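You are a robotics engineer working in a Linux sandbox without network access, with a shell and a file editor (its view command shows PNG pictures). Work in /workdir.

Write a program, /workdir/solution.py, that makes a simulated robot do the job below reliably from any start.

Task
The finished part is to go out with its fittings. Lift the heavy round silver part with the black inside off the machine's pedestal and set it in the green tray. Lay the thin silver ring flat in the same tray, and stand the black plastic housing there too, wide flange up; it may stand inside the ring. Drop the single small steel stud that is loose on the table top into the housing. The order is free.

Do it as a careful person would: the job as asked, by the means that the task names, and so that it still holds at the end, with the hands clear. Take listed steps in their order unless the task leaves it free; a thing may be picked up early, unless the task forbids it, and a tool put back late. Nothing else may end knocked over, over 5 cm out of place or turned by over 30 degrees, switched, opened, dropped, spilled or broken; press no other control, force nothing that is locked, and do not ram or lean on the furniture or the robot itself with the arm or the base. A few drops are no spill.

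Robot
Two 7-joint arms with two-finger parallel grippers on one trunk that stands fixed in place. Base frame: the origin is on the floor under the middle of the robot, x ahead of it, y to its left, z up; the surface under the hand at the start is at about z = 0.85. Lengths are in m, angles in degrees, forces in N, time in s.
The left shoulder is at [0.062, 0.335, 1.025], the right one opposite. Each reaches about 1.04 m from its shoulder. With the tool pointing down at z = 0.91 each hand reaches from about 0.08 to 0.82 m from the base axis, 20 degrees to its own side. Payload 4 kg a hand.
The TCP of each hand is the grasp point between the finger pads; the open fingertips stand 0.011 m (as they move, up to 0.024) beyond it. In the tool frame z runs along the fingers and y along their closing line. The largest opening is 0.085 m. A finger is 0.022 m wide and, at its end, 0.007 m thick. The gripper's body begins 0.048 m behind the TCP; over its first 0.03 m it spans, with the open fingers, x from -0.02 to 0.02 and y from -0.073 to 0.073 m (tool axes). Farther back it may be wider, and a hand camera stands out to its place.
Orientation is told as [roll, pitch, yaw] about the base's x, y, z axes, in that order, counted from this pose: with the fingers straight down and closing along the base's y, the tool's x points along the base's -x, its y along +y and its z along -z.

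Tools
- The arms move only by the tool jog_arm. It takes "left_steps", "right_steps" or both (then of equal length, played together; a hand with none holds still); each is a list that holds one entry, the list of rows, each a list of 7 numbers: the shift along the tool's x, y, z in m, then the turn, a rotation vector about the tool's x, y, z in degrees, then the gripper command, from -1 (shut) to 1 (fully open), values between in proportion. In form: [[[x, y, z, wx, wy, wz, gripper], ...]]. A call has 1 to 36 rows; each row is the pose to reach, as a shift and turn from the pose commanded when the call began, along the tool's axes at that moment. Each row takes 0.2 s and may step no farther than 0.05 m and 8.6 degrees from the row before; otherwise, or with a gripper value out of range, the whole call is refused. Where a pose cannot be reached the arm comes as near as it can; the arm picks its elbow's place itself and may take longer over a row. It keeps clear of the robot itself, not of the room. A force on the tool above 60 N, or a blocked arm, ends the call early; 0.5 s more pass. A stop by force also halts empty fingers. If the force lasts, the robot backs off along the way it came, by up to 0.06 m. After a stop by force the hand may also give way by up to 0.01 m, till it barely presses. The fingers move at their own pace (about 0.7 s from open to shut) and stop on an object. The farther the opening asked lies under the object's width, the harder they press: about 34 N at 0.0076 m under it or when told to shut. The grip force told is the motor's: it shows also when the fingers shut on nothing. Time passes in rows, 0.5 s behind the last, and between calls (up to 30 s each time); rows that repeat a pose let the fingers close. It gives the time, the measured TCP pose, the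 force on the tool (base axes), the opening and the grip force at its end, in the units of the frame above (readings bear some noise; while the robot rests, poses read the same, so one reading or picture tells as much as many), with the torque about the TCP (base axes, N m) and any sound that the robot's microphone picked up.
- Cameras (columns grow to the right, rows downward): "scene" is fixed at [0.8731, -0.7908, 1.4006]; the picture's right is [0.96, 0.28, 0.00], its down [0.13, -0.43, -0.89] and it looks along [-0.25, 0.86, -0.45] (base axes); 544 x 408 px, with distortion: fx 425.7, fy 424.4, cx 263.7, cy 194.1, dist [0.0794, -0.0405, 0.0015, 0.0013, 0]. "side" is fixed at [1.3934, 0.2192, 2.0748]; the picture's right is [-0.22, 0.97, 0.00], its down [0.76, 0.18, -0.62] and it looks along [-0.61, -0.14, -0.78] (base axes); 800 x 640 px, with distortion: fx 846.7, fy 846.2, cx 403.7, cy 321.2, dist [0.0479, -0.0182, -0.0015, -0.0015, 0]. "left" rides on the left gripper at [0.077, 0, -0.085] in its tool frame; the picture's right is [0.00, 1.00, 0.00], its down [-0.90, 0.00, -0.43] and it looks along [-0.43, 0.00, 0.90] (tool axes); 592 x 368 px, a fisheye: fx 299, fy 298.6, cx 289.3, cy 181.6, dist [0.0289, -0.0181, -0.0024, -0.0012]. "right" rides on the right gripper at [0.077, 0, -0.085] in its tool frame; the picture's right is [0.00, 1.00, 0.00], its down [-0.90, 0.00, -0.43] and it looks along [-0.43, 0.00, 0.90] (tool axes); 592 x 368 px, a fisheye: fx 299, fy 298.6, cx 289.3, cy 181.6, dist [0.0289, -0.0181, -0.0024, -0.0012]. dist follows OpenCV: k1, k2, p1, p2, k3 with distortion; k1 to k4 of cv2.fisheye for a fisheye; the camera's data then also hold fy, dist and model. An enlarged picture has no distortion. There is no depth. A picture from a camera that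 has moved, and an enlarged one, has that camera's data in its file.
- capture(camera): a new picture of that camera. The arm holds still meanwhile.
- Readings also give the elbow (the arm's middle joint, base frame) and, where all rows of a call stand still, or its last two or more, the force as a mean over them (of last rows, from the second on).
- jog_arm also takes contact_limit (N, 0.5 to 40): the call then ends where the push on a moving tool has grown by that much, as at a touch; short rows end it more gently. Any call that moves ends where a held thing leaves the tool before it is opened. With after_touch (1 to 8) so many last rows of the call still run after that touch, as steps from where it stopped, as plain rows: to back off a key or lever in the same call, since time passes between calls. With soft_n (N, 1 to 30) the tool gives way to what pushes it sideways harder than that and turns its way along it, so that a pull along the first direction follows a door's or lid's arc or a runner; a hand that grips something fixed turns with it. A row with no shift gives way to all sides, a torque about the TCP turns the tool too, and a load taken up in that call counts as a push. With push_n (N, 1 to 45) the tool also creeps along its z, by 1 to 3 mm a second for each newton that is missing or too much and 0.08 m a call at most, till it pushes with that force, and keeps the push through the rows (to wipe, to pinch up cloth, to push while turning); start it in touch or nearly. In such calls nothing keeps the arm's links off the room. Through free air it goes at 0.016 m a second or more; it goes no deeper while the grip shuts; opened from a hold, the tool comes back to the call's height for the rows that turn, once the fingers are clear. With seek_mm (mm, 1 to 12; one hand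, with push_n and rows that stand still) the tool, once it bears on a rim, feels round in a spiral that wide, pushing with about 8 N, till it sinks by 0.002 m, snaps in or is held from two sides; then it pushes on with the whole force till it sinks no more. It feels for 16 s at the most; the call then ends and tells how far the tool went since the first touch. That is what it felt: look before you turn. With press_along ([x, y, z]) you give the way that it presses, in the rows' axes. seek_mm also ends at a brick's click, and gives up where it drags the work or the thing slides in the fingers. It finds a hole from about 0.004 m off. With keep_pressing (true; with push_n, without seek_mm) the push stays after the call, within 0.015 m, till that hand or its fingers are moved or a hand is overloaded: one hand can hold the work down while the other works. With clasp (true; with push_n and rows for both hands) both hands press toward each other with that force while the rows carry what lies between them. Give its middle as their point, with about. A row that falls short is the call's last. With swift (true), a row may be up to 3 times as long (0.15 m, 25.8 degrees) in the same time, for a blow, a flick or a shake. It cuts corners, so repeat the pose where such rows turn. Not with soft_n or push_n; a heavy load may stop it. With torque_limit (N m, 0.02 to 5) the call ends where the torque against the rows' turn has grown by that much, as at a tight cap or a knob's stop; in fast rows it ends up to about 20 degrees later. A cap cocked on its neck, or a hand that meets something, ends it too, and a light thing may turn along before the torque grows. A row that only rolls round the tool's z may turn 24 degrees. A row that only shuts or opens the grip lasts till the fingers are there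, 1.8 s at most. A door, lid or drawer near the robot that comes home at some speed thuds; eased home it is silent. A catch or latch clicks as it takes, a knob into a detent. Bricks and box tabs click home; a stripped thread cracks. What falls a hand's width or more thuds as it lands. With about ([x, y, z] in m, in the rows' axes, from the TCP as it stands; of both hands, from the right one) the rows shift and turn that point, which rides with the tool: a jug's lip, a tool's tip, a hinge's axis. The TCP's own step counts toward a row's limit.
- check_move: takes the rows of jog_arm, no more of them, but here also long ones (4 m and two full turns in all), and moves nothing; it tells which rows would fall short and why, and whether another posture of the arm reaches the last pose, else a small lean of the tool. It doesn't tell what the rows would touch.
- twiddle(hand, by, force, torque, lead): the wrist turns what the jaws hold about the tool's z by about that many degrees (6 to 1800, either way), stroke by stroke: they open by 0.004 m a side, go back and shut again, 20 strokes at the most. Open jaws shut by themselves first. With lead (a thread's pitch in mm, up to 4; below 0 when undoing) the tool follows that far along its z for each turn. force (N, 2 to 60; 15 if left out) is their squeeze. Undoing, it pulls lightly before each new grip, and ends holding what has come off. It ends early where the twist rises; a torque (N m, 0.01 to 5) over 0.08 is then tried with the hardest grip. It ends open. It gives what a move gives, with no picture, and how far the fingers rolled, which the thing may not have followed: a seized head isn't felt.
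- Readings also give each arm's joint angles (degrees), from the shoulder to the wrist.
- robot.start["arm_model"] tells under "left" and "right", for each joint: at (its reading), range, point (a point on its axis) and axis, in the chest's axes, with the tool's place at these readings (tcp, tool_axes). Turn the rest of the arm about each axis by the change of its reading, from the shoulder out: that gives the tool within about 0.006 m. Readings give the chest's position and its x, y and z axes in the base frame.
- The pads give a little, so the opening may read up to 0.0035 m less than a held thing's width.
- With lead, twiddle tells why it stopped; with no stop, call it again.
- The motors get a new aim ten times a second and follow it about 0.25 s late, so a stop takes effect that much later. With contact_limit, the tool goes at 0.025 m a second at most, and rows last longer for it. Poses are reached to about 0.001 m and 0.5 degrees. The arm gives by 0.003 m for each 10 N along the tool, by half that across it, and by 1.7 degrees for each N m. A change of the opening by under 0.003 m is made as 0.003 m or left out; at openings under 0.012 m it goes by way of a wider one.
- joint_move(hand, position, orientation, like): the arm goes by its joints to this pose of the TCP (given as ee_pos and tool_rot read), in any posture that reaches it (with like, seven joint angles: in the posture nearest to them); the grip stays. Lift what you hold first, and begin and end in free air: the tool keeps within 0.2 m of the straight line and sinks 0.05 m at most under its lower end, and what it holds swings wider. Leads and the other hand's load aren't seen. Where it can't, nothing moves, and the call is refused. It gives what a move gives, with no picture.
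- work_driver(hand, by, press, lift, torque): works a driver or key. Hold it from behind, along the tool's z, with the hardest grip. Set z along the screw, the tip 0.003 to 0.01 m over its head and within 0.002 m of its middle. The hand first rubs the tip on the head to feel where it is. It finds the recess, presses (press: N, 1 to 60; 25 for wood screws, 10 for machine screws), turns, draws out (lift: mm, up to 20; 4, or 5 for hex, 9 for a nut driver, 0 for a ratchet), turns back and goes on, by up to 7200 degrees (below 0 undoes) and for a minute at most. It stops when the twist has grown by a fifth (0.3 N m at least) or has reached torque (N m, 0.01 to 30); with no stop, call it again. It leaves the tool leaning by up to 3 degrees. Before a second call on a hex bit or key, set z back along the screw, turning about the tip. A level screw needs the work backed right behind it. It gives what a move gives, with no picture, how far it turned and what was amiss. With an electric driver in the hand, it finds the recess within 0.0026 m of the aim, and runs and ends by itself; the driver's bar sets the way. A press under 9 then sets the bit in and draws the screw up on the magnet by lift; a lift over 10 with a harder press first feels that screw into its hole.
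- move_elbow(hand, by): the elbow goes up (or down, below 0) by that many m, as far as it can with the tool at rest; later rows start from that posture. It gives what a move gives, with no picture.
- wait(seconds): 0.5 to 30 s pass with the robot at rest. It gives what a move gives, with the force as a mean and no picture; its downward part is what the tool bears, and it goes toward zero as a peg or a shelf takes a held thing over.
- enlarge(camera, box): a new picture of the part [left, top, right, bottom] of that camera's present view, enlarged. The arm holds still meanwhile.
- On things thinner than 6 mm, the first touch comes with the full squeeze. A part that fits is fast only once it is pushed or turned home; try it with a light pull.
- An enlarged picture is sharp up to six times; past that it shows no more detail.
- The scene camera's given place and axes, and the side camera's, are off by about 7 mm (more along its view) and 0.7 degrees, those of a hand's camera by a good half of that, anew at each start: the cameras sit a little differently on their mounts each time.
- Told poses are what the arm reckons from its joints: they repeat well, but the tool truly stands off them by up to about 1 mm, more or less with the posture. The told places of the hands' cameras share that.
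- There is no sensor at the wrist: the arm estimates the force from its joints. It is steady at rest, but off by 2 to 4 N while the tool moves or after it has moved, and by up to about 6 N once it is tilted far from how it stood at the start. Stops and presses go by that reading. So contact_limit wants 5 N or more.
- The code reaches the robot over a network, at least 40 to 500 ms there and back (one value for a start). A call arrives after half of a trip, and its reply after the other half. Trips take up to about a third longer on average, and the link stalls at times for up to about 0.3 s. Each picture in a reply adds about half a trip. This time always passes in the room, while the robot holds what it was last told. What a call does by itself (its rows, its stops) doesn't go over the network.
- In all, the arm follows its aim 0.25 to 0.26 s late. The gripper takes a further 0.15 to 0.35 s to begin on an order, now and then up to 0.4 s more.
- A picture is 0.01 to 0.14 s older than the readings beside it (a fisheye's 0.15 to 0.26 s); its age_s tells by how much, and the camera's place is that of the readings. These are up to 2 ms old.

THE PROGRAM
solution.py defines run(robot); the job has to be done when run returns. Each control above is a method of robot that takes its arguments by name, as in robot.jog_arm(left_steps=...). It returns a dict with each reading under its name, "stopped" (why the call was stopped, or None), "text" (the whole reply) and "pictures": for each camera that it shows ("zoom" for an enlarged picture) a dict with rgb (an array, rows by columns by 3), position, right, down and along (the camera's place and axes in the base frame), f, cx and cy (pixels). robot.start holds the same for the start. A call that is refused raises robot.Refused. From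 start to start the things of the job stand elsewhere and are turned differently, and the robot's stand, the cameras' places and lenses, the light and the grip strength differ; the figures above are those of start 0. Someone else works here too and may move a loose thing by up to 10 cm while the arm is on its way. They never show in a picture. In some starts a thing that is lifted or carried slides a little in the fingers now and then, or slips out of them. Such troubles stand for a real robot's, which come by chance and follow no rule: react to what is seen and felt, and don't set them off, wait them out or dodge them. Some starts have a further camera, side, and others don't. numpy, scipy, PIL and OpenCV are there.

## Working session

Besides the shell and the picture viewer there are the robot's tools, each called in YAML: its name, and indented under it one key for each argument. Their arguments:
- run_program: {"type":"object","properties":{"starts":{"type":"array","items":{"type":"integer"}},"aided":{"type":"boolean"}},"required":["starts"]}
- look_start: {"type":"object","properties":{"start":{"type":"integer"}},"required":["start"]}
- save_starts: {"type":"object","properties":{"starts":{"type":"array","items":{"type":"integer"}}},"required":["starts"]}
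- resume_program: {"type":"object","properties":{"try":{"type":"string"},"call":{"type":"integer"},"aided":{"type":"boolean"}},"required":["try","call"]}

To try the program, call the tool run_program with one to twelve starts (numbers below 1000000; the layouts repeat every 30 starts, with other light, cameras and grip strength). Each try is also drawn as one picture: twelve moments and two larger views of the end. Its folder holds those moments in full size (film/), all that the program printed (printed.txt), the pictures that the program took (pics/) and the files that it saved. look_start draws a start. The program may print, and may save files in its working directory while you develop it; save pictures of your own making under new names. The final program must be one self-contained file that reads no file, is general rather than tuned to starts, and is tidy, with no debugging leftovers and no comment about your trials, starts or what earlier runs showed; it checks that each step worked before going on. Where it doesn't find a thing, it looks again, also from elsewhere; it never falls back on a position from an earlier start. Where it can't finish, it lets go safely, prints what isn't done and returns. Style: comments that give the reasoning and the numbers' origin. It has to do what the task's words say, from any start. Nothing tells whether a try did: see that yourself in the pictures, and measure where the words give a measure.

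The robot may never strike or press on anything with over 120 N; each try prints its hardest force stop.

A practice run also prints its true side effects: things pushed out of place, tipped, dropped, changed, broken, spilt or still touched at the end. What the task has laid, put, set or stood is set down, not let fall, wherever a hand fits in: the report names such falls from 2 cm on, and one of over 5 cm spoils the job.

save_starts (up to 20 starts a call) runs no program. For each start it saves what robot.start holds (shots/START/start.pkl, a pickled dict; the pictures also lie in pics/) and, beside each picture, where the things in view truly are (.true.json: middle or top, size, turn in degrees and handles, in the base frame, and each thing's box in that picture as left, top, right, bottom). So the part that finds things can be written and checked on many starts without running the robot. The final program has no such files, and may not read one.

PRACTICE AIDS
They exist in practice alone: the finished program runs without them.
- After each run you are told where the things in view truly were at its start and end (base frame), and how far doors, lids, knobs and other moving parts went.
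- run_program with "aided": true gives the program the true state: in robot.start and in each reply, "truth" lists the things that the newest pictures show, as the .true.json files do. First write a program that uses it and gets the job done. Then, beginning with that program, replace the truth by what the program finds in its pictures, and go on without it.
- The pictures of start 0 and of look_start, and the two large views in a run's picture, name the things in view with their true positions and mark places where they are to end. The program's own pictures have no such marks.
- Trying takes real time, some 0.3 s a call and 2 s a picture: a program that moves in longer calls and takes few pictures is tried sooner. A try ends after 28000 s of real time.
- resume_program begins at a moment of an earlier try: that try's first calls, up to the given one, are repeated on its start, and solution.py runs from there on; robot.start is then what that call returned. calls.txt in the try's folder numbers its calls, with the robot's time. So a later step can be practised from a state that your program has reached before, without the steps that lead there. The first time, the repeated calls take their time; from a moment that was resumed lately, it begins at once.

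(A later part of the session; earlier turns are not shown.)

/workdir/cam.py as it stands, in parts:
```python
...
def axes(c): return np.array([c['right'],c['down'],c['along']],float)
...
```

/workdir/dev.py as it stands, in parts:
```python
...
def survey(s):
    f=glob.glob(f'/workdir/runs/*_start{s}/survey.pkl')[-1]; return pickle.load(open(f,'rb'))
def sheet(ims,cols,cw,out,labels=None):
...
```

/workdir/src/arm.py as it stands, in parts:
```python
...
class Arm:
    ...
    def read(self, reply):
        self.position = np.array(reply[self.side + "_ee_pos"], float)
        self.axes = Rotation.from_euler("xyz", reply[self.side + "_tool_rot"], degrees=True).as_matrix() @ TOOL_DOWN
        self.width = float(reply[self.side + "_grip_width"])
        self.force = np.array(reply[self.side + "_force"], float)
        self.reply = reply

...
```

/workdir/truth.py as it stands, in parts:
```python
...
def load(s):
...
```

View /workdir/v/a.png

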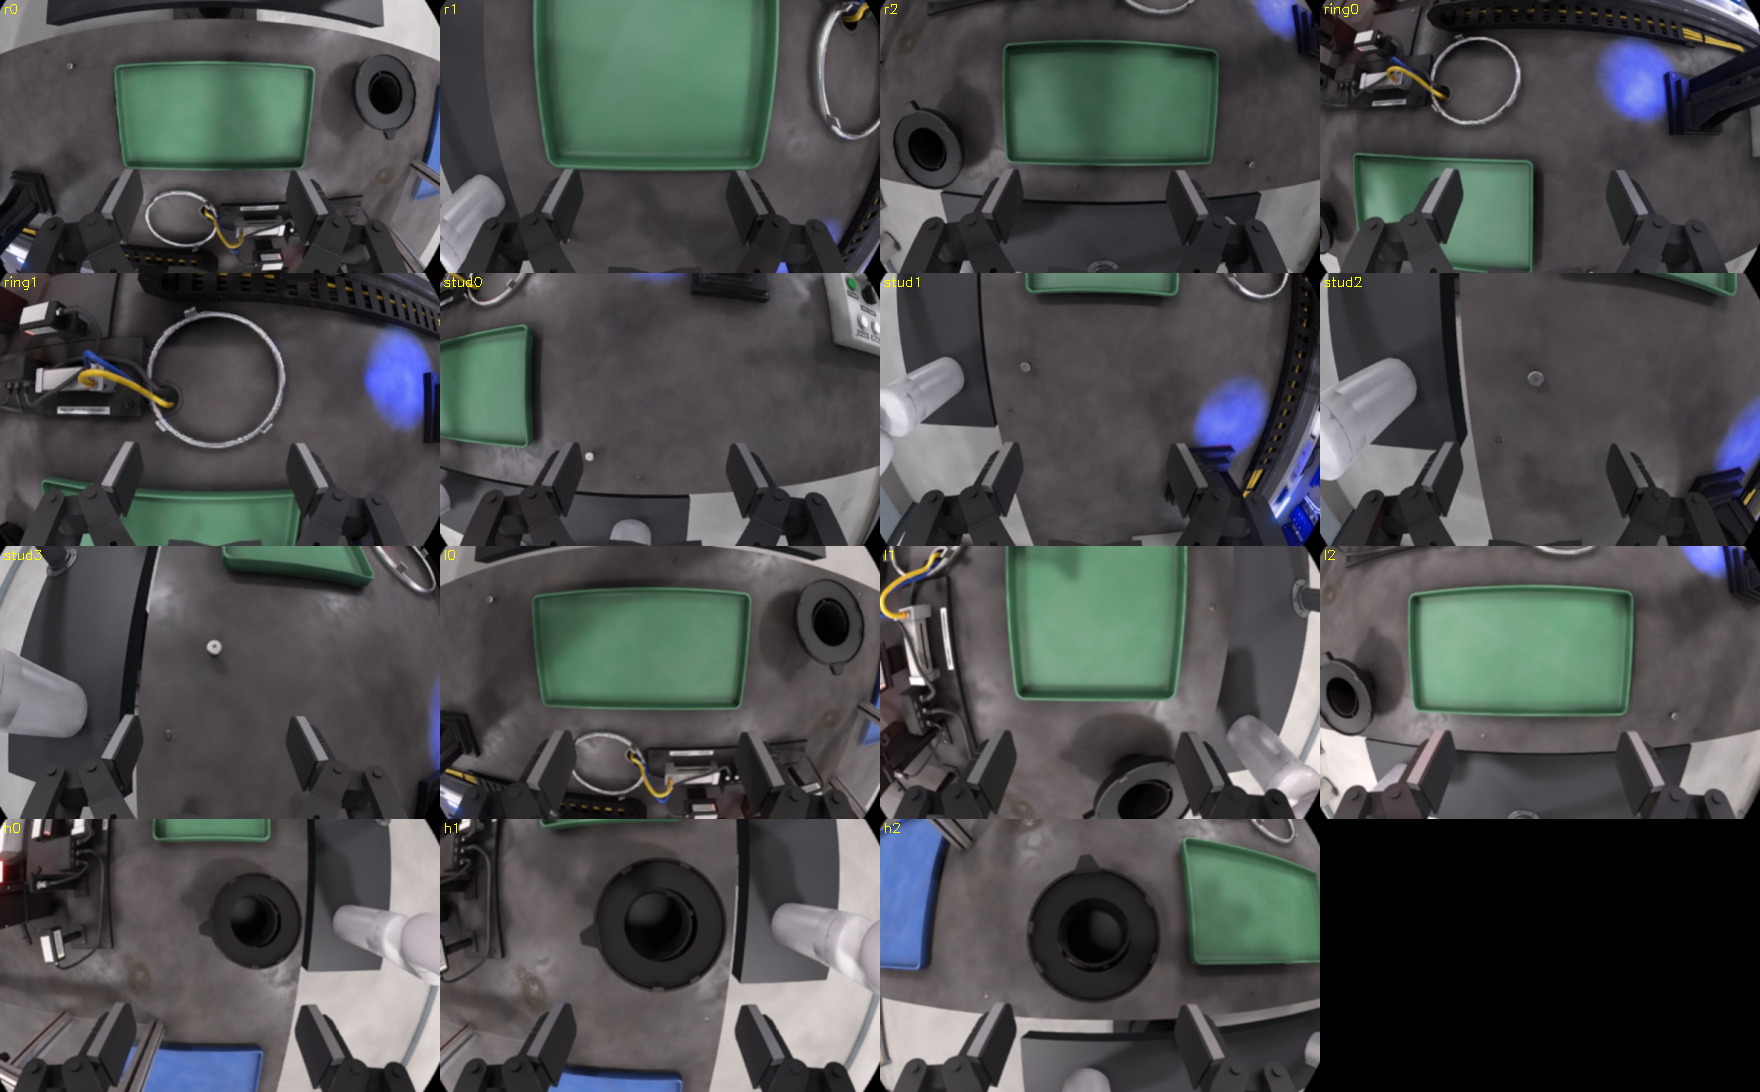

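View /workdir/v/b.png

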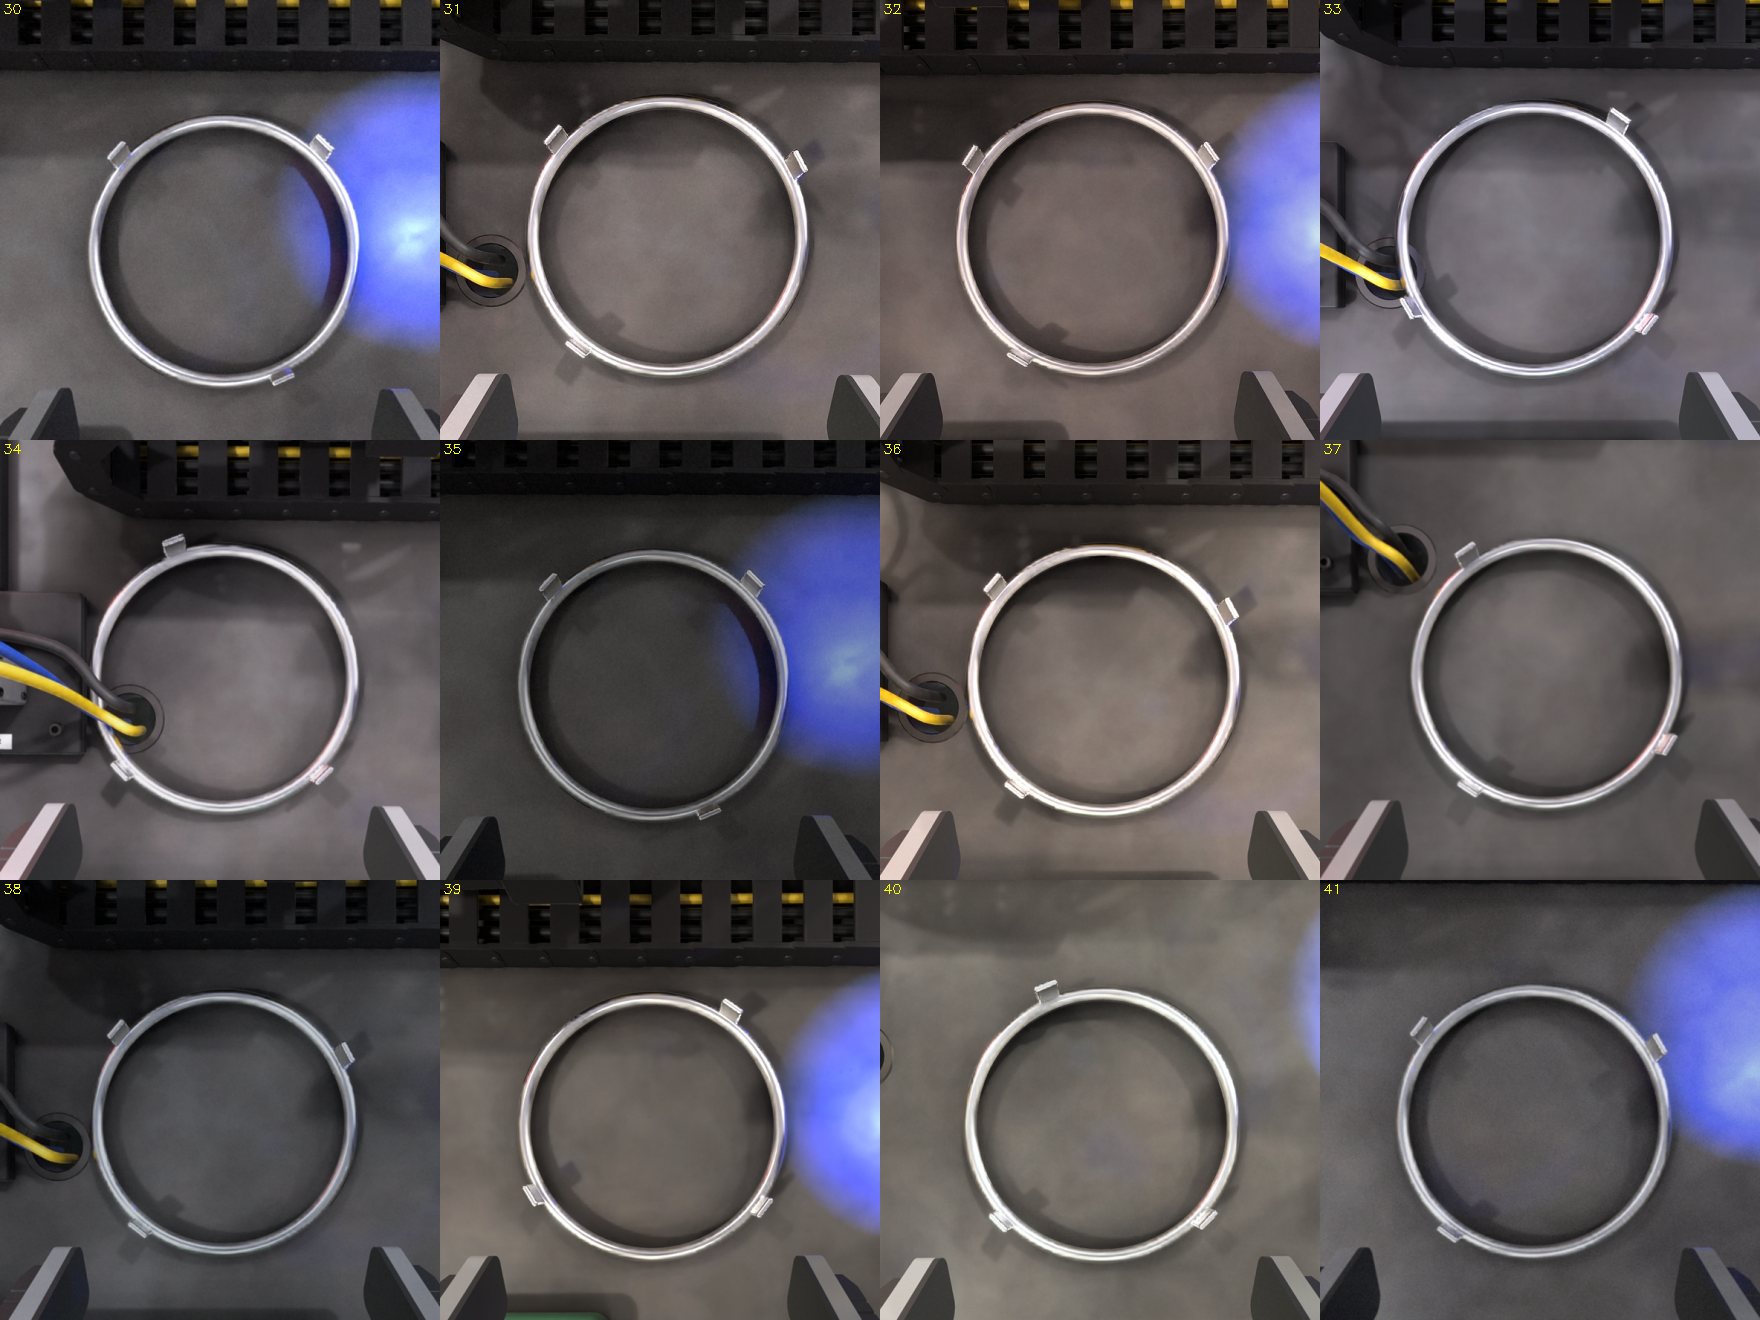

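```bash
cd /workdir && python3 - <<'E'
from dev import *
S=range(30,42); D=[survey(s)[0] for s in S]
g=lambda im:255*(im/255.)**0.6
sheet([g(d['h1_z']['rgb']) for d in D[:8]]+[g(d['h2_z']['rgb']) for d in D[:4]],4,400,'v/a.png',list(S))
sheet([d['stud2_z']['rgb'] for d in D]+[d['stud3_z']['rgb'] for d in D],8,200,'v/b.png',list(S)*2)
E
```

```text
(no output)
```

View /workdir/v/a.png

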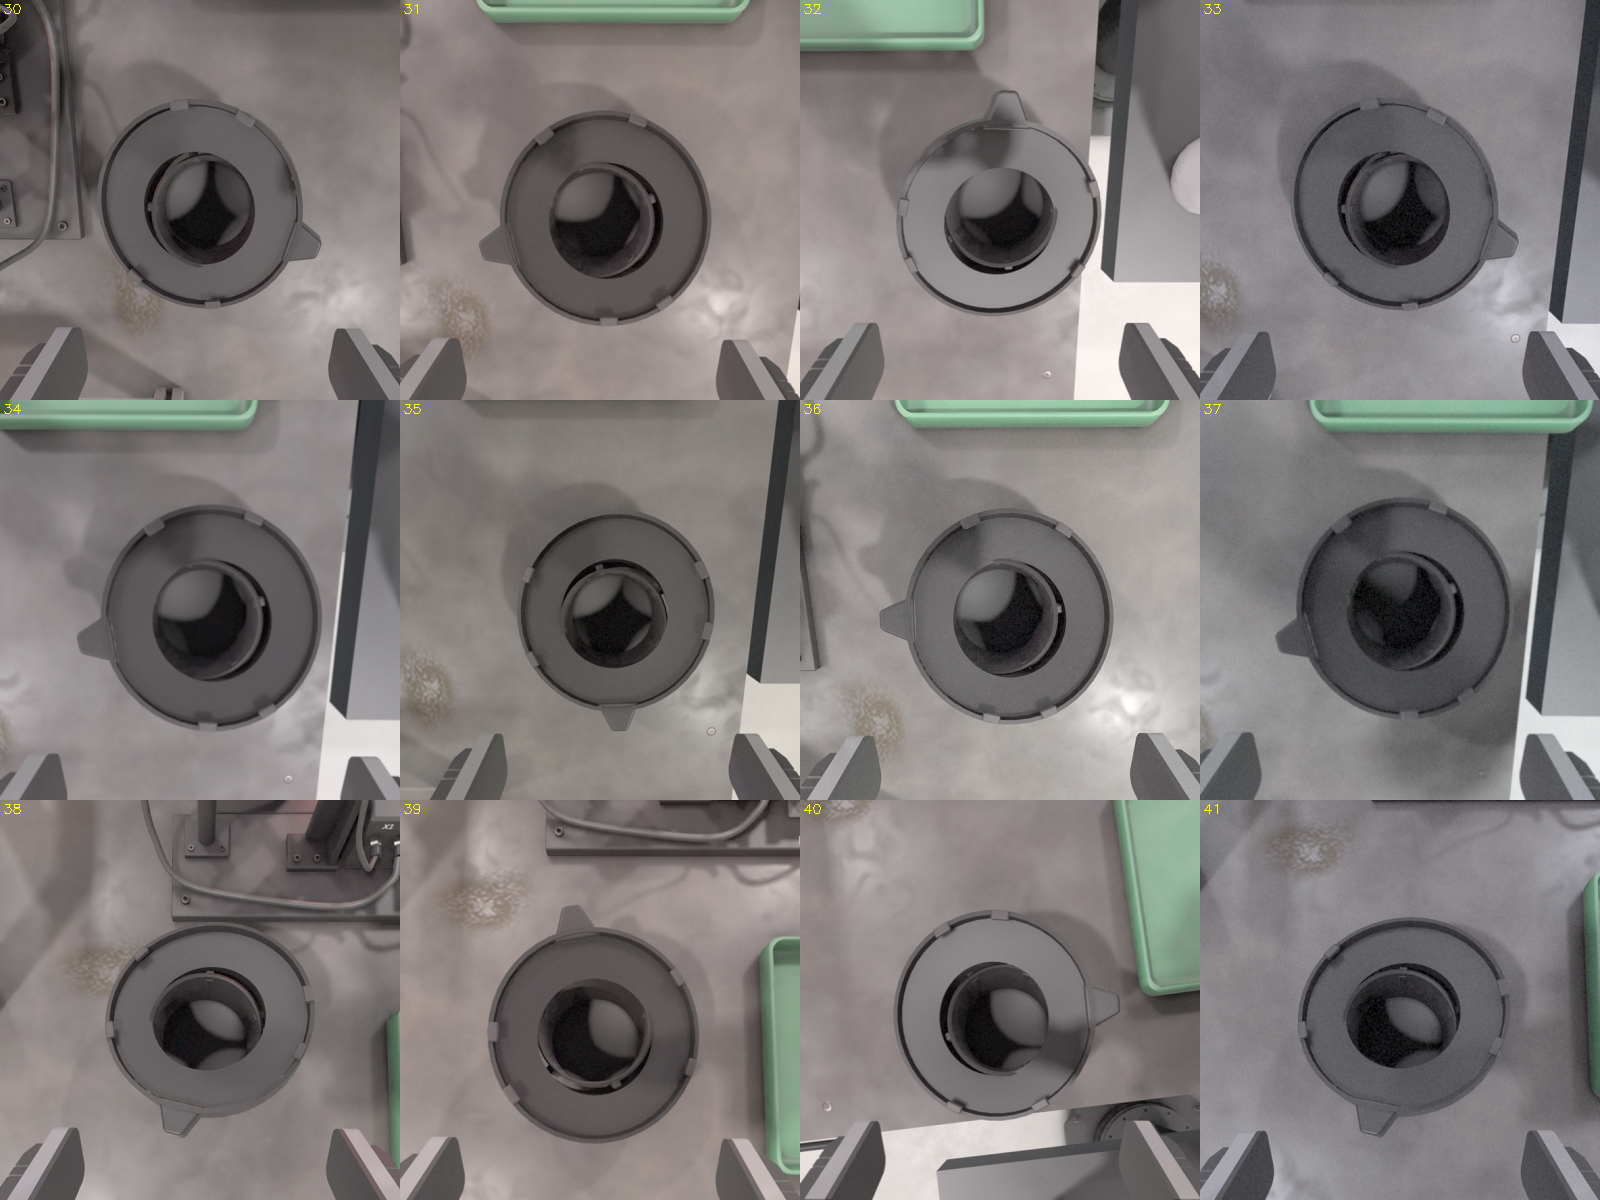

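View /workdir/v/b.png

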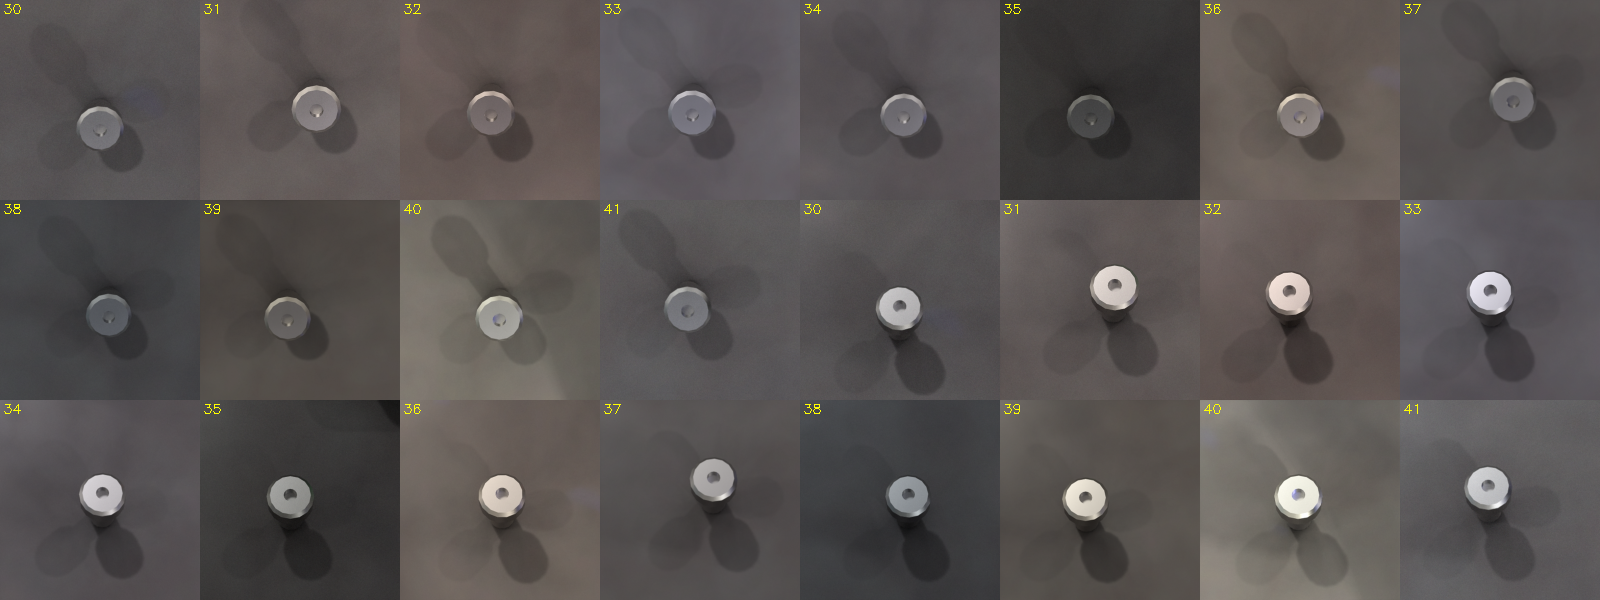

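```bash
cd /workdir && cat > src/core.py <<'E'
import cv2
import numpy as np
from scipy.optimize import least_squares
from scipy.spatial.transform import Rotation

UP = np.array([0.0, 0.0, 1.0])
TABLE = 0.85


class Trouble(Exception):
    """A step that cannot be finished."""


# ---------------------------------------------------------------------------------------------------- geometry

def unit(azimuth):
    """Level unit vector(s) at an azimuth in degrees."""
    a = np.radians(azimuth)
    return np.stack([np.cos(a), np.sin(a), np.zeros_like(a)], -1)


def azimuth_of(v):
    return float(np.degrees(np.arctan2(v[1], v[0])))


def wrap(angle, period=360.0):
    return (angle + period / 2) % period - period / 2


def spin(degrees):
    """Rotation matrix of a rotation vector in degrees."""
    return Rotation.from_rotvec(np.radians(degrees)).as_matrix()


def at(p, z):
    return np.array([p[0], p[1], z], float)


def apart(p, q):
    """Level distance."""
    return float(np.hypot(p[0] - q[0], p[1] - q[1]))


class Pose:
    """A thing's frame: the origin in the middle of its foot, z up through it. Called, it gives base coordinates."""

    def __init__(self, origin, axes):
        self.origin, self.axes = np.array(origin, float), axes
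        self.tilt = float(np.degrees(np.arccos(np.clip(axes[2, 2], -1, 1))))
        self.yaw = azimuth_of(axes[:, 0])

    def __call__(self, local):
        return self.origin + np.asarray(local) @ self.axes.T

    def local(self, points):
        return (points - self.origin) @ self.axes

    def nudged(self, change):
        return Pose(self.origin + change[:3], spin(change[3:]) @ self.axes)


def upright(origin, yaw=0.0):
    return Pose(origin, spin(yaw * UP))


# ---------------------------------------------------------------------------------------------------- pictures

CAMERA_AT = np.array([0.077, 0.0, -0.085])  # hand camera in tool axes
CAMERA_SLANT = 25.5                         # degrees that it looks toward the fingers
CAMERA_AXES = spin([0, -CAMERA_SLANT, 0]) @ spin([0, 0, 90])
FULL_OPENING = 0.085


def fingertip(opening):
    """How far the fingertips stand beyond the TCP. They swing on 57 mm links: 11 mm when open, 24 mm when shut."""
    return np.sqrt(0.0569 ** 2 - (opening / 2 - 0.0054) ** 2) - 0.0321


class View:
    """A hand camera's picture. `mount` corrects the told camera pose: shift (m) and turn (degrees), camera axes."""

    def __init__(self, picture, mount, opening):
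        self.picture, self.opening = picture, opening
        self.focal = np.array([picture["f"], picture.get("fy", picture["f"])], float)
        self.middle = np.array([picture["cx"], picture["cy"]], float)
        self.fisheye = picture["dist"] if picture.get("model") == "fisheye" else None
        self.rgb = cv2.GaussianBlur(np.asarray(picture["rgb"], np.float32), (0, 0), 0.8)
        red, green, blue = np.moveaxis(self.rgb, -1, 0)
        # Steps in the logarithm do not depend on the light. Red leaves out the tray's green and the blue lamp.
        self.images = {"light": np.log(0.7 * red + 0.3 * green + 8),
                       "green": (green - (red + blue) / 2) / (np.median(green) + 8)}
        self.set_mount(mount)

    def set_mount(self, mount):
        told = np.array([self.picture[axis] for axis in ("right", "down", "along")], float)
        self.mount = mount
        self.position = np.array(self.picture["position"], float) + mount[:3] @ told
        self.axes = spin(mount[3:]) @ told

    def local(self, points):
        return (points - self.position) @ self.axes.T

    def project(self, points):
        q = self.local(points)
        if self.fisheye is None:
            scale = 1 / np.maximum(q[..., 2], 1e-3)
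        else:
            r = np.maximum(np.hypot(q[..., 0], q[..., 1]), 1e-9)
            angle = np.minimum(np.arctan2(r, q[..., 2]), 1.4)
            scale = angle * np.polyval([*self.fisheye[::-1], 1.0], angle ** 2) / r
        return self.middle + self.focal * q[..., :2] * scale[..., None]

    def behind_gripper(self, points):
        """Whether the line of sight meets a finger (22 mm wide, spreading out behind its tip) or the palm."""
        sight = self.local(points) @ CAMERA_AXES.T
        hidden = np.zeros(sight.shape[:-1], bool)
        for side in (0.015, 0.0, -0.015):
            share = (side - CAMERA_AT[0]) / np.minimum(sight[..., 0], -1e-6)
            out = np.abs(share * sight[..., 1]) - self.opening / 2
            back = fingertip(self.opening) + 0.005 - CAMERA_AT[2] - share * sight[..., 2]
            hidden |= (share < 1) & (back > 0) & (out < 0.012 + 0.5 * back) & ((out > -0.005) | (back > 0.055))
        return hidden

    def sample(self, image, points):
        """Values of one of `images` at points (rows x columns x 3); NaN where they are not in sight."""
        values = cv2.remap(self.images[image], self.project(points).astype(np.float32), None, cv2.INTER_LINEAR,
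                           borderValue=np.nan)
        return np.where(self.behind_gripper(points), np.float32("nan"), values)


E
cat > src/vision.py <<'E'
# ---------------------------------------------------------------------------------------------------- outlines
# An outline is an array of rows: a point, the way to the lighter (greener) side of the edge, and the edge's tangent.

def circle(middle, radius, count, lighter, slant=0.0):
    """`lighter` is 1 outside or -1 inside; `slant` lowers the circle's +x side."""
    around = np.arange(count) * 360 / count
    out, along = (unit(a) @ spin([0, slant, 0]).T for a in (around, around + 90))
    return np.hstack([middle + radius * out, lighter * out, along])


def line(start, end, count):
    """The lighter side is on the left of the way from start to end."""
    along = np.subtract(end, start) / np.linalg.norm(np.subtract(end, start))
    left = np.cross(UP, along)
    return np.hstack([np.linspace(start, end, count), np.tile([*left / np.linalg.norm(left), *along], (count, 1))])


class Shape:
    """How a thing looks. `outline` is searched on a grid of `cell` at each of `turns`. `marks` are light spots
    (radius, azimuth, height) that tell the turn of a round thing; `details` then join the outline."""

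    def __init__(self, name, outline, cell, turns=(0,), marks=(), details=(), image="light", brink=False):
        self.name, self.cell, self.turns, self.marks, self.image, self.brink = name, cell, turns, marks, image, brink
        self.outline = np.vstack(outline)
        self.full_outline = np.vstack([*outline, *details])
        self.radius = np.hypot(*self.full_outline[:, :2].T).max()
        self.height = self.outline[:, 2].mean()


# Sizes were measured in calibrated pictures of the things.
TRAY_FLOOR, TRAY_RIM = 0.004, 0.024
TRAY_ROOM = np.array([0.172, 0.092])  # half the inner length and width
TRAY = Shape("green tray", [line(spin(turn * UP) @ [0.02 - along, -out - 0.0004, TRAY_RIM],
                                 spin(turn * UP) @ [along - 0.02, -out - 0.0004, TRAY_RIM], int(along * 200))
                            for turn, along, out in ((0, .18, .1), (90, .1, .18), (180, .18, .1), (270, .1, .18))],
             cell=0.005, turns=range(0, 180, 4), image="green", brink=True)

RING_TABS = np.array([28.0, 141.0, -128.5])
RING = Shape("ring", [circle([0, 0, 0.016], 0.0745, 72, 1)], cell=0.002,
             marks=[(0.0815, tab + side, 0.030) for tab in RING_TABS for side in (-2.5, 0, 2.5)])

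# The housing's flange slants by 15.3 degrees down toward its x, and is set off from the tube that it stands on.
HOUSING_BORE = np.array([0.0057, -0.0045, 0.075])
HOUSING = Shape("housing", [circle([0.0082, -0.0046, 0.085], 0.072, 48, 1, 15.3), circle(HOUSING_BORE, 0.0405, 48, 1, 15.3)],
                cell=0.0025, turns=range(0, 360, 15))

# The part: a bright cap on its hub, the inside of its rim, and six brass inserts, one between each two spokes.
PART = Shape("round part", [circle([0, 0, 0.0507], 0.0075, 24, -1), circle([0, 0, 0.06], 0.065, 48, 1)], cell=0.0015,
             marks=[(0.0626, a, 0.048) for a in range(0, 360, 60)],
             details=[circle(0.0626 * unit(a) + 0.048 * UP, 0.0027, 8, -1) for a in range(0, 360, 60)])

STUD = Shape("stud", [circle([0, 0, 0.0195], 0.0065, 24, -1)], cell=0.001)

# How far a fit may take a pose: shifts in m, turns in degrees.
STANDING = np.array([0.02, 0.02, 0, 0, 0, 20])
LOOSE = np.array([0.02, 0.02, 0.01, 8, 8, 20])
MOUNT = np.array([0.004, 0.004, 0.004, 0.4, 0.4, 0.4])  # the stated scatter of a hand camera on its mount


def plan_grid(middle, radius, cell):
    steps = np.arange(-radius, radius + cell / 2, cell)
    return middle + np.stack([*np.meshgrid(steps, steps, indexing="ij"), np.zeros((len(steps),) * 2)], -1)


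def peaks(score, count, width):
    """Indices of the highest local maxima."""
    tops = np.argwhere(score >= cv2.dilate(score, np.ones((width, width), np.uint8)))
    return [tuple(top) for top in tops[np.argsort(-score[tuple(tops.T)])[:count]]]


def search(view, shape, middle, radius, count):
    """Likeliest upright poses about `middle`: those where the picture, redrawn from above at the height of each
    outline point, slopes the way that the outline says."""
    margin = int(shape.radius / shape.cell) + 2
    grid = plan_grid(middle, radius + margin * shape.cell, shape.cell)
    size = len(grid) - 2 * margin
    layers = np.round(shape.outline[:, 2] / 0.004).astype(int)
    slopes = {}
    for layer in set(layers):
        slope = np.gradient(cv2.GaussianBlur(view.sample(shape.image, grid + 0.004 * layer * UP), (5, 5), 1))
        slopes[layer] = np.nan_to_num(slope / (np.hypot(*slope) + 0.04))  # a glare counts no more than a plain edge
    scores = np.zeros((len(shape.turns), size, size), np.float32)
    for score, turn in zip(scores, shape.turns):
        points, normals = (shape.outline[:, i:i + 3] @ spin(turn * UP).T for i in (0, 3))
        for (i, j), normal, layer in zip(np.round(points[:, :2] / shape.cell).astype(int) + margin, normals, layers):
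            for slope, part in zip(slopes[layer], normal):
                score += np.float32(part) * slope[i:i + size, j:j + size]
    return [upright(grid[i + margin, j + margin], shape.turns[scores[:, i, j].argmax()])
            for i, j in peaks(scores.max(0), count, 7)]


def trace(view, shape, outline, pose, reach):
    """For each outline point, the strongest edge within `reach`: in sight?, found?, its offset, and the normal (camera
    axes) of the plane of sight through it."""
    points, normals, tangents = pose(outline[:, :3]), outline[:, 3:6] @ pose.axes.T, outline[:, 6:] @ pose.axes.T
    offsets = np.arange(-reach - 0.00075, reach + 0.0008, 0.00025)
    profile = view.sample(shape.image, points[:, None] + offsets[:, None] * normals[:, None])
    rise = profile[:, 6:] - profile[:, :-6]
    in_sight = np.isfinite(rise).all(1)
    if shape.brink:  # where the tray's outer wall shows, green ends at its foot, not at its rim
        in_sight &= ((view.position - points) * normals).sum(1) > 0
    rise = np.nan_to_num(rise)
    weight = np.maximum(rise - 0.7 * rise.max(1, keepdims=True), 0) + 1e-9
    offset = weight @ offsets[3:-3] / weight.sum(1)
    plane = np.cross(points + offset[:, None] * normals - view.position, tangents) @ view.axes.T
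    return in_sight, in_sight & (rise.max(1) > 0.05), offset, plane / np.linalg.norm(plane, axis=1, keepdims=True)


def fit(views, shape, outline, start, spread, reaches=(0.006, 0.003, 0.0015, 0.0015), calibrate=False):
    """Move a pose (and with `calibrate` the views' mount) till the outline lies on the pictures' edges."""
    spread = np.r_[spread, MOUNT * calibrate]
    change, mount = np.zeros(12), views[0].mount

    def misses(change, edges, scale):
        points = start.nudged(change[:6] * spread[:6])(outline[:, :3])
        for view in views if calibrate else ():
            view.set_mount(change[6:] * MOUNT)
        return np.concatenate([change] + [(view.local(points) * plane).sum(1)[found] / scale
                                          for view, (_, found, _, plane) in zip(views, edges)])

    for reach in reaches:
        edges = [trace(view, shape, outline, start.nudged((change * spread)[:6]), reach) for view in views]
        change = least_squares(misses, change, loss="cauchy", args=(edges, reach / 5), max_nfev=15).x
        misses(change, edges, 1.0)
    return start.nudged((change * spread)[:6])


def support(views, shape, pose, outline=None):
    """The share of the outline in sight that has an edge within 0.8 mm. A third at least must be in sight."""
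    outline = shape.full_outline if outline is None else outline
    in_sight, found, offset, _ = (np.concatenate(x) for x in zip(*(trace(v, shape, outline, pose, 0.002) for v in views)))
    return (found & (np.abs(offset) < 0.0008)).sum() / max(in_sight.sum(), len(in_sight) / 3)


def turn_to_marks(view, shape, pose):
    """Turn a round thing about its axis to where its marks are lighter than the same circle beside them."""
    turns, score = np.arange(360.0), np.zeros(360)
    for radius, azimuth, height in shape.marks:
        light = view.sample("light", pose(radius * unit(turns + azimuth) + height * UP)[None])[0]
        score += np.nan_to_num(np.clip(light - np.maximum(np.roll(light, 9), np.roll(light, -9)), -0.3, 0.5))
    score = sum(np.roll(score, by) for by in (-1, 0, 1))
    return Pose(pose.origin, pose.axes @ spin(turns[score.argmax()] * UP))


E
cat > t7.py <<'E'
exec(open('src/core.py').read()); exec(open('src/vision.py').read()); from dev import *
import time,sys
np.set_printoptions(suppress=True,linewidth=200,precision=4)
def V(L,k,M=np.zeros(6)): return View(L[k],M,L[k]['opening'])
def mounts(L):
    out={}
    for side in 'rl':
        vs=[V(L,side+str(i)) for i in range(3)]
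        p=search(vs[0],TRAY,np.array([0.38,0,TABLE]),0.22,1)[0]
        p=fit(vs[:1],TRAY,TRAY.outline,p,STANDING,(0.012,0.006))
        p=fit(vs,TRAY,TRAY.outline,p,STANDING,(0.016,0.008,0.004,0.002,0.002),True)
        out[side]=vs[0].mount,p,support(vs,TRAY,p)
    return out
if __name__=='__main__':
  print(CAMERA_AXES.T)
  MM={}
  for s in range(30,42):
    L,T=survey(s); t=time.time(); m=mounts(L); MM[s]={k:v[0] for k,v in m.items()}
    for k,(M,p,sup) in m.items(): print(s,k,M*[1000,1000,1000,1,1,1],((p.origin-T['outfeed tray']['centre'])*1000)[:2].round(1),round(p.yaw,2),round(sup,2),round(time.time()-t,1))
  pickle.dump(MM,open('v/mounts.pkl','wb'))
E
python3 t7.py
```

```text
[[ 0.      1.      0.    ]
 [-0.9026  0.     -0.4305]
 [-0.4305  0.      0.9026]]
30 r [-0.469  -2.9535  0.5289 -0.1304 -0.0766  0.3115] [-1.6 -1.1] 90.08 1.0 0.5
30 l [-2.2329  2.9901 -4.0495 -0.2759 -0.0148  0.2182] [-0.3  0.7] 90.13 0.99 0.5
31 r [-3.732   0.5508  7.7509  0.131  -0.0861 -0.0782] [ 1.1 -0.2] 89.86 1.0 0.6
31 l [ 3.104   0.7793 -0.1536 -0.7169  0.0622  0.0983] [0.3 0.4] 89.97 1.0 0.6
32 r [ 4.7362 -0.8423 -0.1168  0.3057 -0.1189  0.0655] [0.7 0.8] 90.36 0.99 0.5
32 l [ 0.1739  3.2384 -7.2913  0.1005  0.0541 -0.216 ] [-0.3  0.6] 89.93 1.0 0.5
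33 r [ 3.2617  0.3161  2.6279 -0.0753 -0.2873 -0.0134] [0.7 0.1] 90.25 1.0 0.4
33 l [ 0.6313  1.9651 -1.1943 -0.0051 -0.0812 -0.3411] [-0.4  0.6] 89.93 1.0 0.4
34 r [-0.3705  1.1536 -4.1611  0.0955 -0.2902  0.5871] [ 0.6 -1.1] 90.08 0.98 0.3
34 l [ 0.2945 -3.6135 10.9504 -0.1     0.3091  0.2936] [ 0.4 -0.3] 89.94 1.0 0.3
35 r [ 1.5817 -0.6894 -0.9535 -0.1987 -0.4562 -0.0537] [-0.4  0.9] 90.07 1.0 0.4
35 l [ -5.6956  -2.2356 -16.8389  -0.1697   0.1412  -0.2748] [-0.6  0.6] 89.86 1.0 0.4
36 r [-0.0332  0.8565 -1.3698  0.0279 -0.1674  0.2455] [-0.1 -0.8] 90.17 1.0 0.3
36 l [-2.4554  0.4658 -0.4233 -0.4687 -0.3559 -0.7769] [-0.2 -1.3] 89.72 1.0 0.3
37 r [-2.8011  2.5285 -0.2389  0.5068  0.1753 -0.2374] [-0.   0.2] 90.08 0.99 0.3
37 l [ 3.0809 -0.9544  4.4627  0.7047  0.1999 -0.154 ] [-0.5 -0.5] 89.54 0.98 0.3
38 r [-2.1062  0.6478 -7.2669 -0.1197  0.0147 -0.0638] [-0.3  0.9] 90.0 1.0 0.3
38 l [-0.2507  1.4377 10.0711  0.0657  0.0873 -0.6283] [-0.4  0.9] 89.82 1.0 0.3
39 r [ 4.3184  0.2022 -4.6689 -0.2566 -0.1434  0.0567] [-0.9  0.4] 90.17 1.0 0.3
39 l [ 0.3603  1.7366  5.1309 -0.0457  0.231  -0.0675] [-0.2 -0.2] 90.02 1.0 0.3
40 r [ 0.9256  0.7307  2.3423 -0.4202  0.0567 -0.1408] [ 0.  -0.3] 90.1 0.99 0.4
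40 l [-1.059  -0.8317 -5.7396 -0.8196 -0.2161 -0.5648] [-1.4 -0.2] 89.59 0.96 0.4
41 r [ 3.3571  4.7854  2.532  -0.8029 -0.295   0.3844] [-0.4 -0.1] 90.15 1.0 0.5
41 l [-1.4988  0.191  -5.5246 -0.0718 -0.1665 -0.213 ] [-1.2  0.3] 89.95 0.95 0.5
```

```bash
cd /workdir && sed -i 's/^MOUNT = np.array(\[0.004, 0.004, 0.004,/MOUNT = np.array([0.003, 0.003, 0.007,/' src/vision.py && cat > t8.py <<'E'
exec(open('t7.py').read().split("if __name__")[0])
MM=pickle.load(open('v/mounts.pkl','rb'))
def refine(v,shape,p,spread):
    p=fit([v],shape,shape.outline,p,spread)
    if shape.marks: p=turn_to_marks(v,shape,p); p=fit([v],shape,shape.full_outline,p,spread,(0.002,0.0015))
    return p
def err(p,t,dy=0): return f"({(p.origin[0]-t['centre'][0])*1000:5.1f},{(p.origin[1]-t['centre'][1])*1000:5.1f},{(p.origin[2]-.85)*1000:5.1f}) t{p.tilt:4.1f} y{wrap(p.yaw-t['yaw']-dy):6.1f}"
if __name__=='__main__':
 for name,shape,side,ks,mid,dy in (('bezel ring',RING,'r',('ring0','ring1_z'),[0.6,-0.18,TABLE],0),('plastic housing',HOUSING,'l',('h0','h1_z','h2_z'),[0.4,0.32,TABLE],45)):
  for s in range(30,42):
    L,T=survey(s); t=time.time(); vs=[V(L,k,MM[s][side]) for k in ks]
    c=[fit(vs[:1],shape,shape.outline,p,STANDING) for p in search(vs[0],shape,np.array(mid),0.25,3)]; sup=[support(vs[:1],shape,p) for p in c]; p=c[int(np.argmax(sup))]
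    o=f"{s} {np.round(sup,2)} {err(p,T[name],dy)}"
    for v in vs[1:]:
      for sp in (STANDING,LOOSE):
        q=refine(v,shape,p,sp); o+=f" | {err(q,T[name],dy)} {support([v],shape,q):.2f}"
    print(o,round(time.time()-t,1))
E
python3 t8.py
```

```text
30 [0.86 0.17 0.26] ( -3.6,  0.1,  0.0) t 0.0 y-176.0 | ( -3.5, -1.0,  0.0) t 0.0 y   0.3 0.96 | ( -3.6, -1.1, -0.2) t 1.8 y  -0.6 0.97 0.3
31 [0.65 0.14 0.28] ( -1.3, -0.9,  0.0) t 0.0 y  90.0 | ( -0.9, -0.4,  0.0) t 0.0 y   0.0 0.90 | ( -2.2,  0.1,  0.7) t 7.4 y   0.3 0.89 0.3
32 [0.64 0.07 0.24] ( -1.0, -0.0,  0.0) t 0.0 y  83.0 | ( -0.4, -0.5,  0.0) t 0.0 y  -0.0 0.96 | ( -0.8, -0.8,  2.2) t 1.2 y   3.0 0.96 0.3
33 [0.72 0.11 0.24] ( -1.4,  0.2,  0.0) t 0.0 y -92.0 | ( -0.8, -0.3,  0.0) t 0.0 y   0.0 0.90 | ( -1.7,  0.0,  0.6) t 5.5 y  -0.6 0.93 0.3
34 [0.6  0.07 0.2 ] ( -1.9, -2.6,  0.0) t 0.0 y   6.9 | ( -1.5, -1.7,  0.0) t 0.0 y  -0.0 0.93 | ( -1.8, -1.6,  1.4) t 2.1 y  -5.0 0.89 0.3
35 [0.79 0.13 0.22] ( -1.7,  1.5,  0.0) t 0.0 y-175.0 | ( -1.7,  0.2,  0.0) t 0.0 y  -1.0 0.94 | ( -2.0,  0.0, -0.1) t 2.7 y  -0.5 0.97 0.3
36 [0.75 0.07 0.24] ( -2.4, -1.9,  0.0) t 0.0 y  90.0 | ( -1.6, -1.7,  0.0) t 0.0 y   0.0 0.96 | ( -2.2, -1.6,  1.9) t 2.2 y   4.3 0.86 0.3
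37 [0.85 0.12 0.24] ( -0.8, -1.0,  0.0) t 0.0 y  -6.4 | ( -1.9, -0.1,  0.0) t 0.0 y  -0.1 0.94 | ( -2.3,  0.1,  1.0) t 2.0 y   3.9 0.74 0.3
38 [0.86 0.22 0.15] ( -2.0,  0.3,  0.0) t 0.0 y  90.0 | ( -1.8,  0.5,  0.0) t 0.0 y  -0.0 0.93 | ( -2.7,  0.9,  0.7) t 5.6 y   0.3 0.90 0.3
39 [0.76 0.17 0.08] ( -2.1,  1.6,  0.0) t 0.0 y -93.0 | ( -2.8, -0.0,  0.0) t 0.0 y  -0.3 0.97 | ( -3.5, -0.2,  6.7) t 0.6 y   9.3 0.04 0.3
40 [0.85 0.17 0.01] ( -2.7, -1.5,  0.0) t 0.0 y   6.0 | ( -2.2, -1.0,  0.0) t 0.0 y   0.1 1.00 | ( -2.4, -0.9,  1.2) t 1.1 y   5.9 0.86 0.3
41 [0.85 0.18 0.12] ( -1.7,  0.3,  0.0) t 0.0 y  86.6 | ( -2.5, -0.8,  0.0) t 0.0 y  -0.7 1.00 | ( -2.8, -0.9,  1.0) t 0.8 y   5.2 0.79 0.3
30 [0.25 0.25 0.13] ( -4.2, -4.2,  0.0) t 0.0 y  13.3 | ( -1.9, -1.1,  0.0) t 0.0 y  -1.0 0.85 | ( -5.3, -3.9, -1.9) t 3.1 y  -3.0 0.73 | ( -3.8, -1.3,  0.0) t 0.0 y  -4.7 0.75 | ( -8.2,  1.5,  1.8) t 5.5 y  19.0 0.44 0.6
31 [0.55 0.23 0.25] ( -4.9,  6.7,  0.0) t 0.0 y  68.7 | ( -8.3,  7.4,  0.0) t 0.0 y 104.4 0.76 | ( 17.7,  9.1,  4.4) t20.1 y  76.5 0.93 | ( -3.8,  5.2,  0.0) t 0.0 y  44.5 0.60 | (  6.8,  4.4,  2.4) t11.9 y  65.1 0.30 0.6
32 [0.37 0.22 0.18] (  1.6, -0.2,  0.0) t 0.0 y -18.7 | (  0.2,  0.6,  0.0) t 0.0 y  -5.3 0.77 | (  3.4, -0.2, -0.4) t 3.2 y -15.4 0.61 | ( -2.8,  0.1,  0.0) t 0.0 y -24.8 0.65 | ( -1.6, -1.5,  0.4) t 1.7 y   4.1 0.90 0.6
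33 [0.48 0.45 0.25] ( 10.9, -4.2,  0.0) t 0.0 y-171.3 | (  9.5, -4.1,  0.0) t 0.0 y-172.8 0.45 | ( 13.9, -7.2, 35.0) t 4.2 y-142.2 0.16 | (  7.2, -1.2,  0.0) t 0.0 y-131.3 0.30 | ( 10.3, -1.8,  9.5) t 7.0 y-169.6 0.32 0.6
34 [0.55 0.28 0.1 ] (  1.2, -0.3,  0.0) t 0.0 y -15.9 | (  0.0,  1.6,  0.0) t 0.0 y  -4.5 0.94 | ( -0.1,  0.2, -0.1) t 1.7 y   0.7 0.94 | ( -1.1,  2.0,  0.0) t 0.0 y   4.1 0.93 | ( -5.7,  0.1,  1.7) t 3.5 y  -3.8 0.40 0.6
35 [0.59 0.64 0.27] ( -5.7, -2.0,  0.0) t 0.0 y  33.0 | ( -7.5, -1.1,  0.0) t 0.0 y  35.1 0.52 | ( -7.5,  7.2, -1.1) t 5.9 y  24.1 0.61 | ( -6.5, -0.3,  0.0) t 0.0 y   8.5 0.51 | ( -3.9,  2.1,  3.5) t 2.2 y  -0.1 0.36 0.5
36 [0.49 0.1  0.23] (  0.6, -3.2,  0.0) t 0.0 y -23.8 | (  0.2, -0.3,  0.0) t 0.0 y -14.7 0.80 | (  1.6,  3.2, -0.4) t 3.7 y -24.4 0.74 | ( -0.3, -0.1,  0.0) t 0.0 y  -5.4 0.88 | ( -3.0, -0.9,  1.2) t 2.0 y  -9.5 0.80 0.5
37 [0.57 0.23 0.17] (  1.1, -0.4,  0.0) t 0.0 y -18.8 | ( -0.3, -0.9,  0.0) t 0.0 y -27.9 0.70 | ( -2.1,  0.5, -0.5) t 1.9 y -16.2 0.83 | ( -1.3,  1.9,  0.0) t 0.0 y   2.6 0.91 | ( -0.1, -0.4,  0.4) t 2.4 y   4.0 0.80 0.5
38 [0.56 0.35 0.23] (  0.2, -2.9,  0.0) t 0.0 y   7.8 | ( -0.4, -1.1,  0.0) t 0.0 y   0.8 0.92 | ( -4.5,  1.2,  0.5) t 4.9 y  15.4 0.92 | ( -1.8, -1.0,  0.0) t 0.0 y  -4.4 0.88 | ( -4.9,  0.4,  0.1) t 3.9 y  12.0 0.92 0.5
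39 [0.39 0.42 0.16] (-12.2,  1.5,  0.0) t 0.0 y-164.9 | (-10.8,  4.8,  0.0) t 0.0 y 176.6 0.47 | (-29.3, 19.6, 23.6) t27.9 y-110.4 0.01 | (-11.2, -0.3,  0.0) t 0.0 y-135.8 0.57 | ( 10.7, 24.6,  7.1) t29.4 y-156.4 0.83 0.5
40 [0.64 0.14 0.15] (  0.2, -1.4,  0.0) t 0.0 y -10.5 | ( -0.5,  0.2,  0.0) t 0.0 y -11.4 0.90 | (  2.3, -2.0,  5.0) t 3.8 y   9.9 0.28 | ( -2.8,  1.3,  0.0) t 0.0 y   1.1 0.90 | ( -2.4,  0.1, 18.5) t 4.9 y  -8.5 0.10 0.5
41 [0.58 0.25 0.16] ( -2.3,  4.3,  0.0) t 0.0 y  30.9 | ( -1.4,  1.7,  0.0) t 0.0 y   1.0 0.84 | ( 11.8, -1.2,  2.5) t14.3 y  55.4 0.95 | ( -2.3,  2.9,  0.0) t 0.0 y  19.7 0.83 | (  2.8, -3.7,  0.9) t 7.6 y  23.8 0.92 0.5
```

```bash
cd /workdir && cat > t9.py <<'E'
exec(open('t8.py').read().split("if __name__")[0].replace("exec(open('t7.py').read().split(\"",""),{}) if False else None
exec(open('t7.py').read().split("if __name__")[0])
MM=pickle.load(open('v/mounts.pkl','rb'))
ims=[]
for s in (31,34,36,38):
    L,T=survey(s); t=T['plastic housing']; vs=[V(L,k,MM[s]['l']) for k in ('h1_z','h2_z')]
    p=fit(vs,HOUSING,HOUSING.outline,upright(at(t['centre'],TABLE),t['yaw']+45),STANDING*[1,1,1,1,1,0])
    print(s,support(vs,HOUSING,p),p.origin-t['centre'])
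    for v in vs:
        g=plan_grid(np.zeros(3),0.03,0.00015)@spin(134*UP).T+0.08*unit(134)   # rows: radial, cols: tangential
        P=p(np.array([0.0082,-0.0046,0.085])+g@spin([0,15.3,0]).T)
        im=cv2.remap(v.rgb,v.project(P).astype(np.float32),None,1); im=255*(im/200)**0.6
        for k in range(0,401,67): im[k,::4]=(255,0,0); im[::4,k]=(255,0,0)
        ims.append(im)
sheet(ims,4,401,'v/a.png')
E
python3 t9.py
```

```text
31 0.625 [-0.0014  0.0022 -0.05  ]
34 0.6666666666666666 [-0.0005  0.0018 -0.05  ]
36 0.8802083333333334 [ 0.0002  0.0009 -0.05  ]
38 0.671875 [-0.0014 -0.0014 -0.05  ]
```

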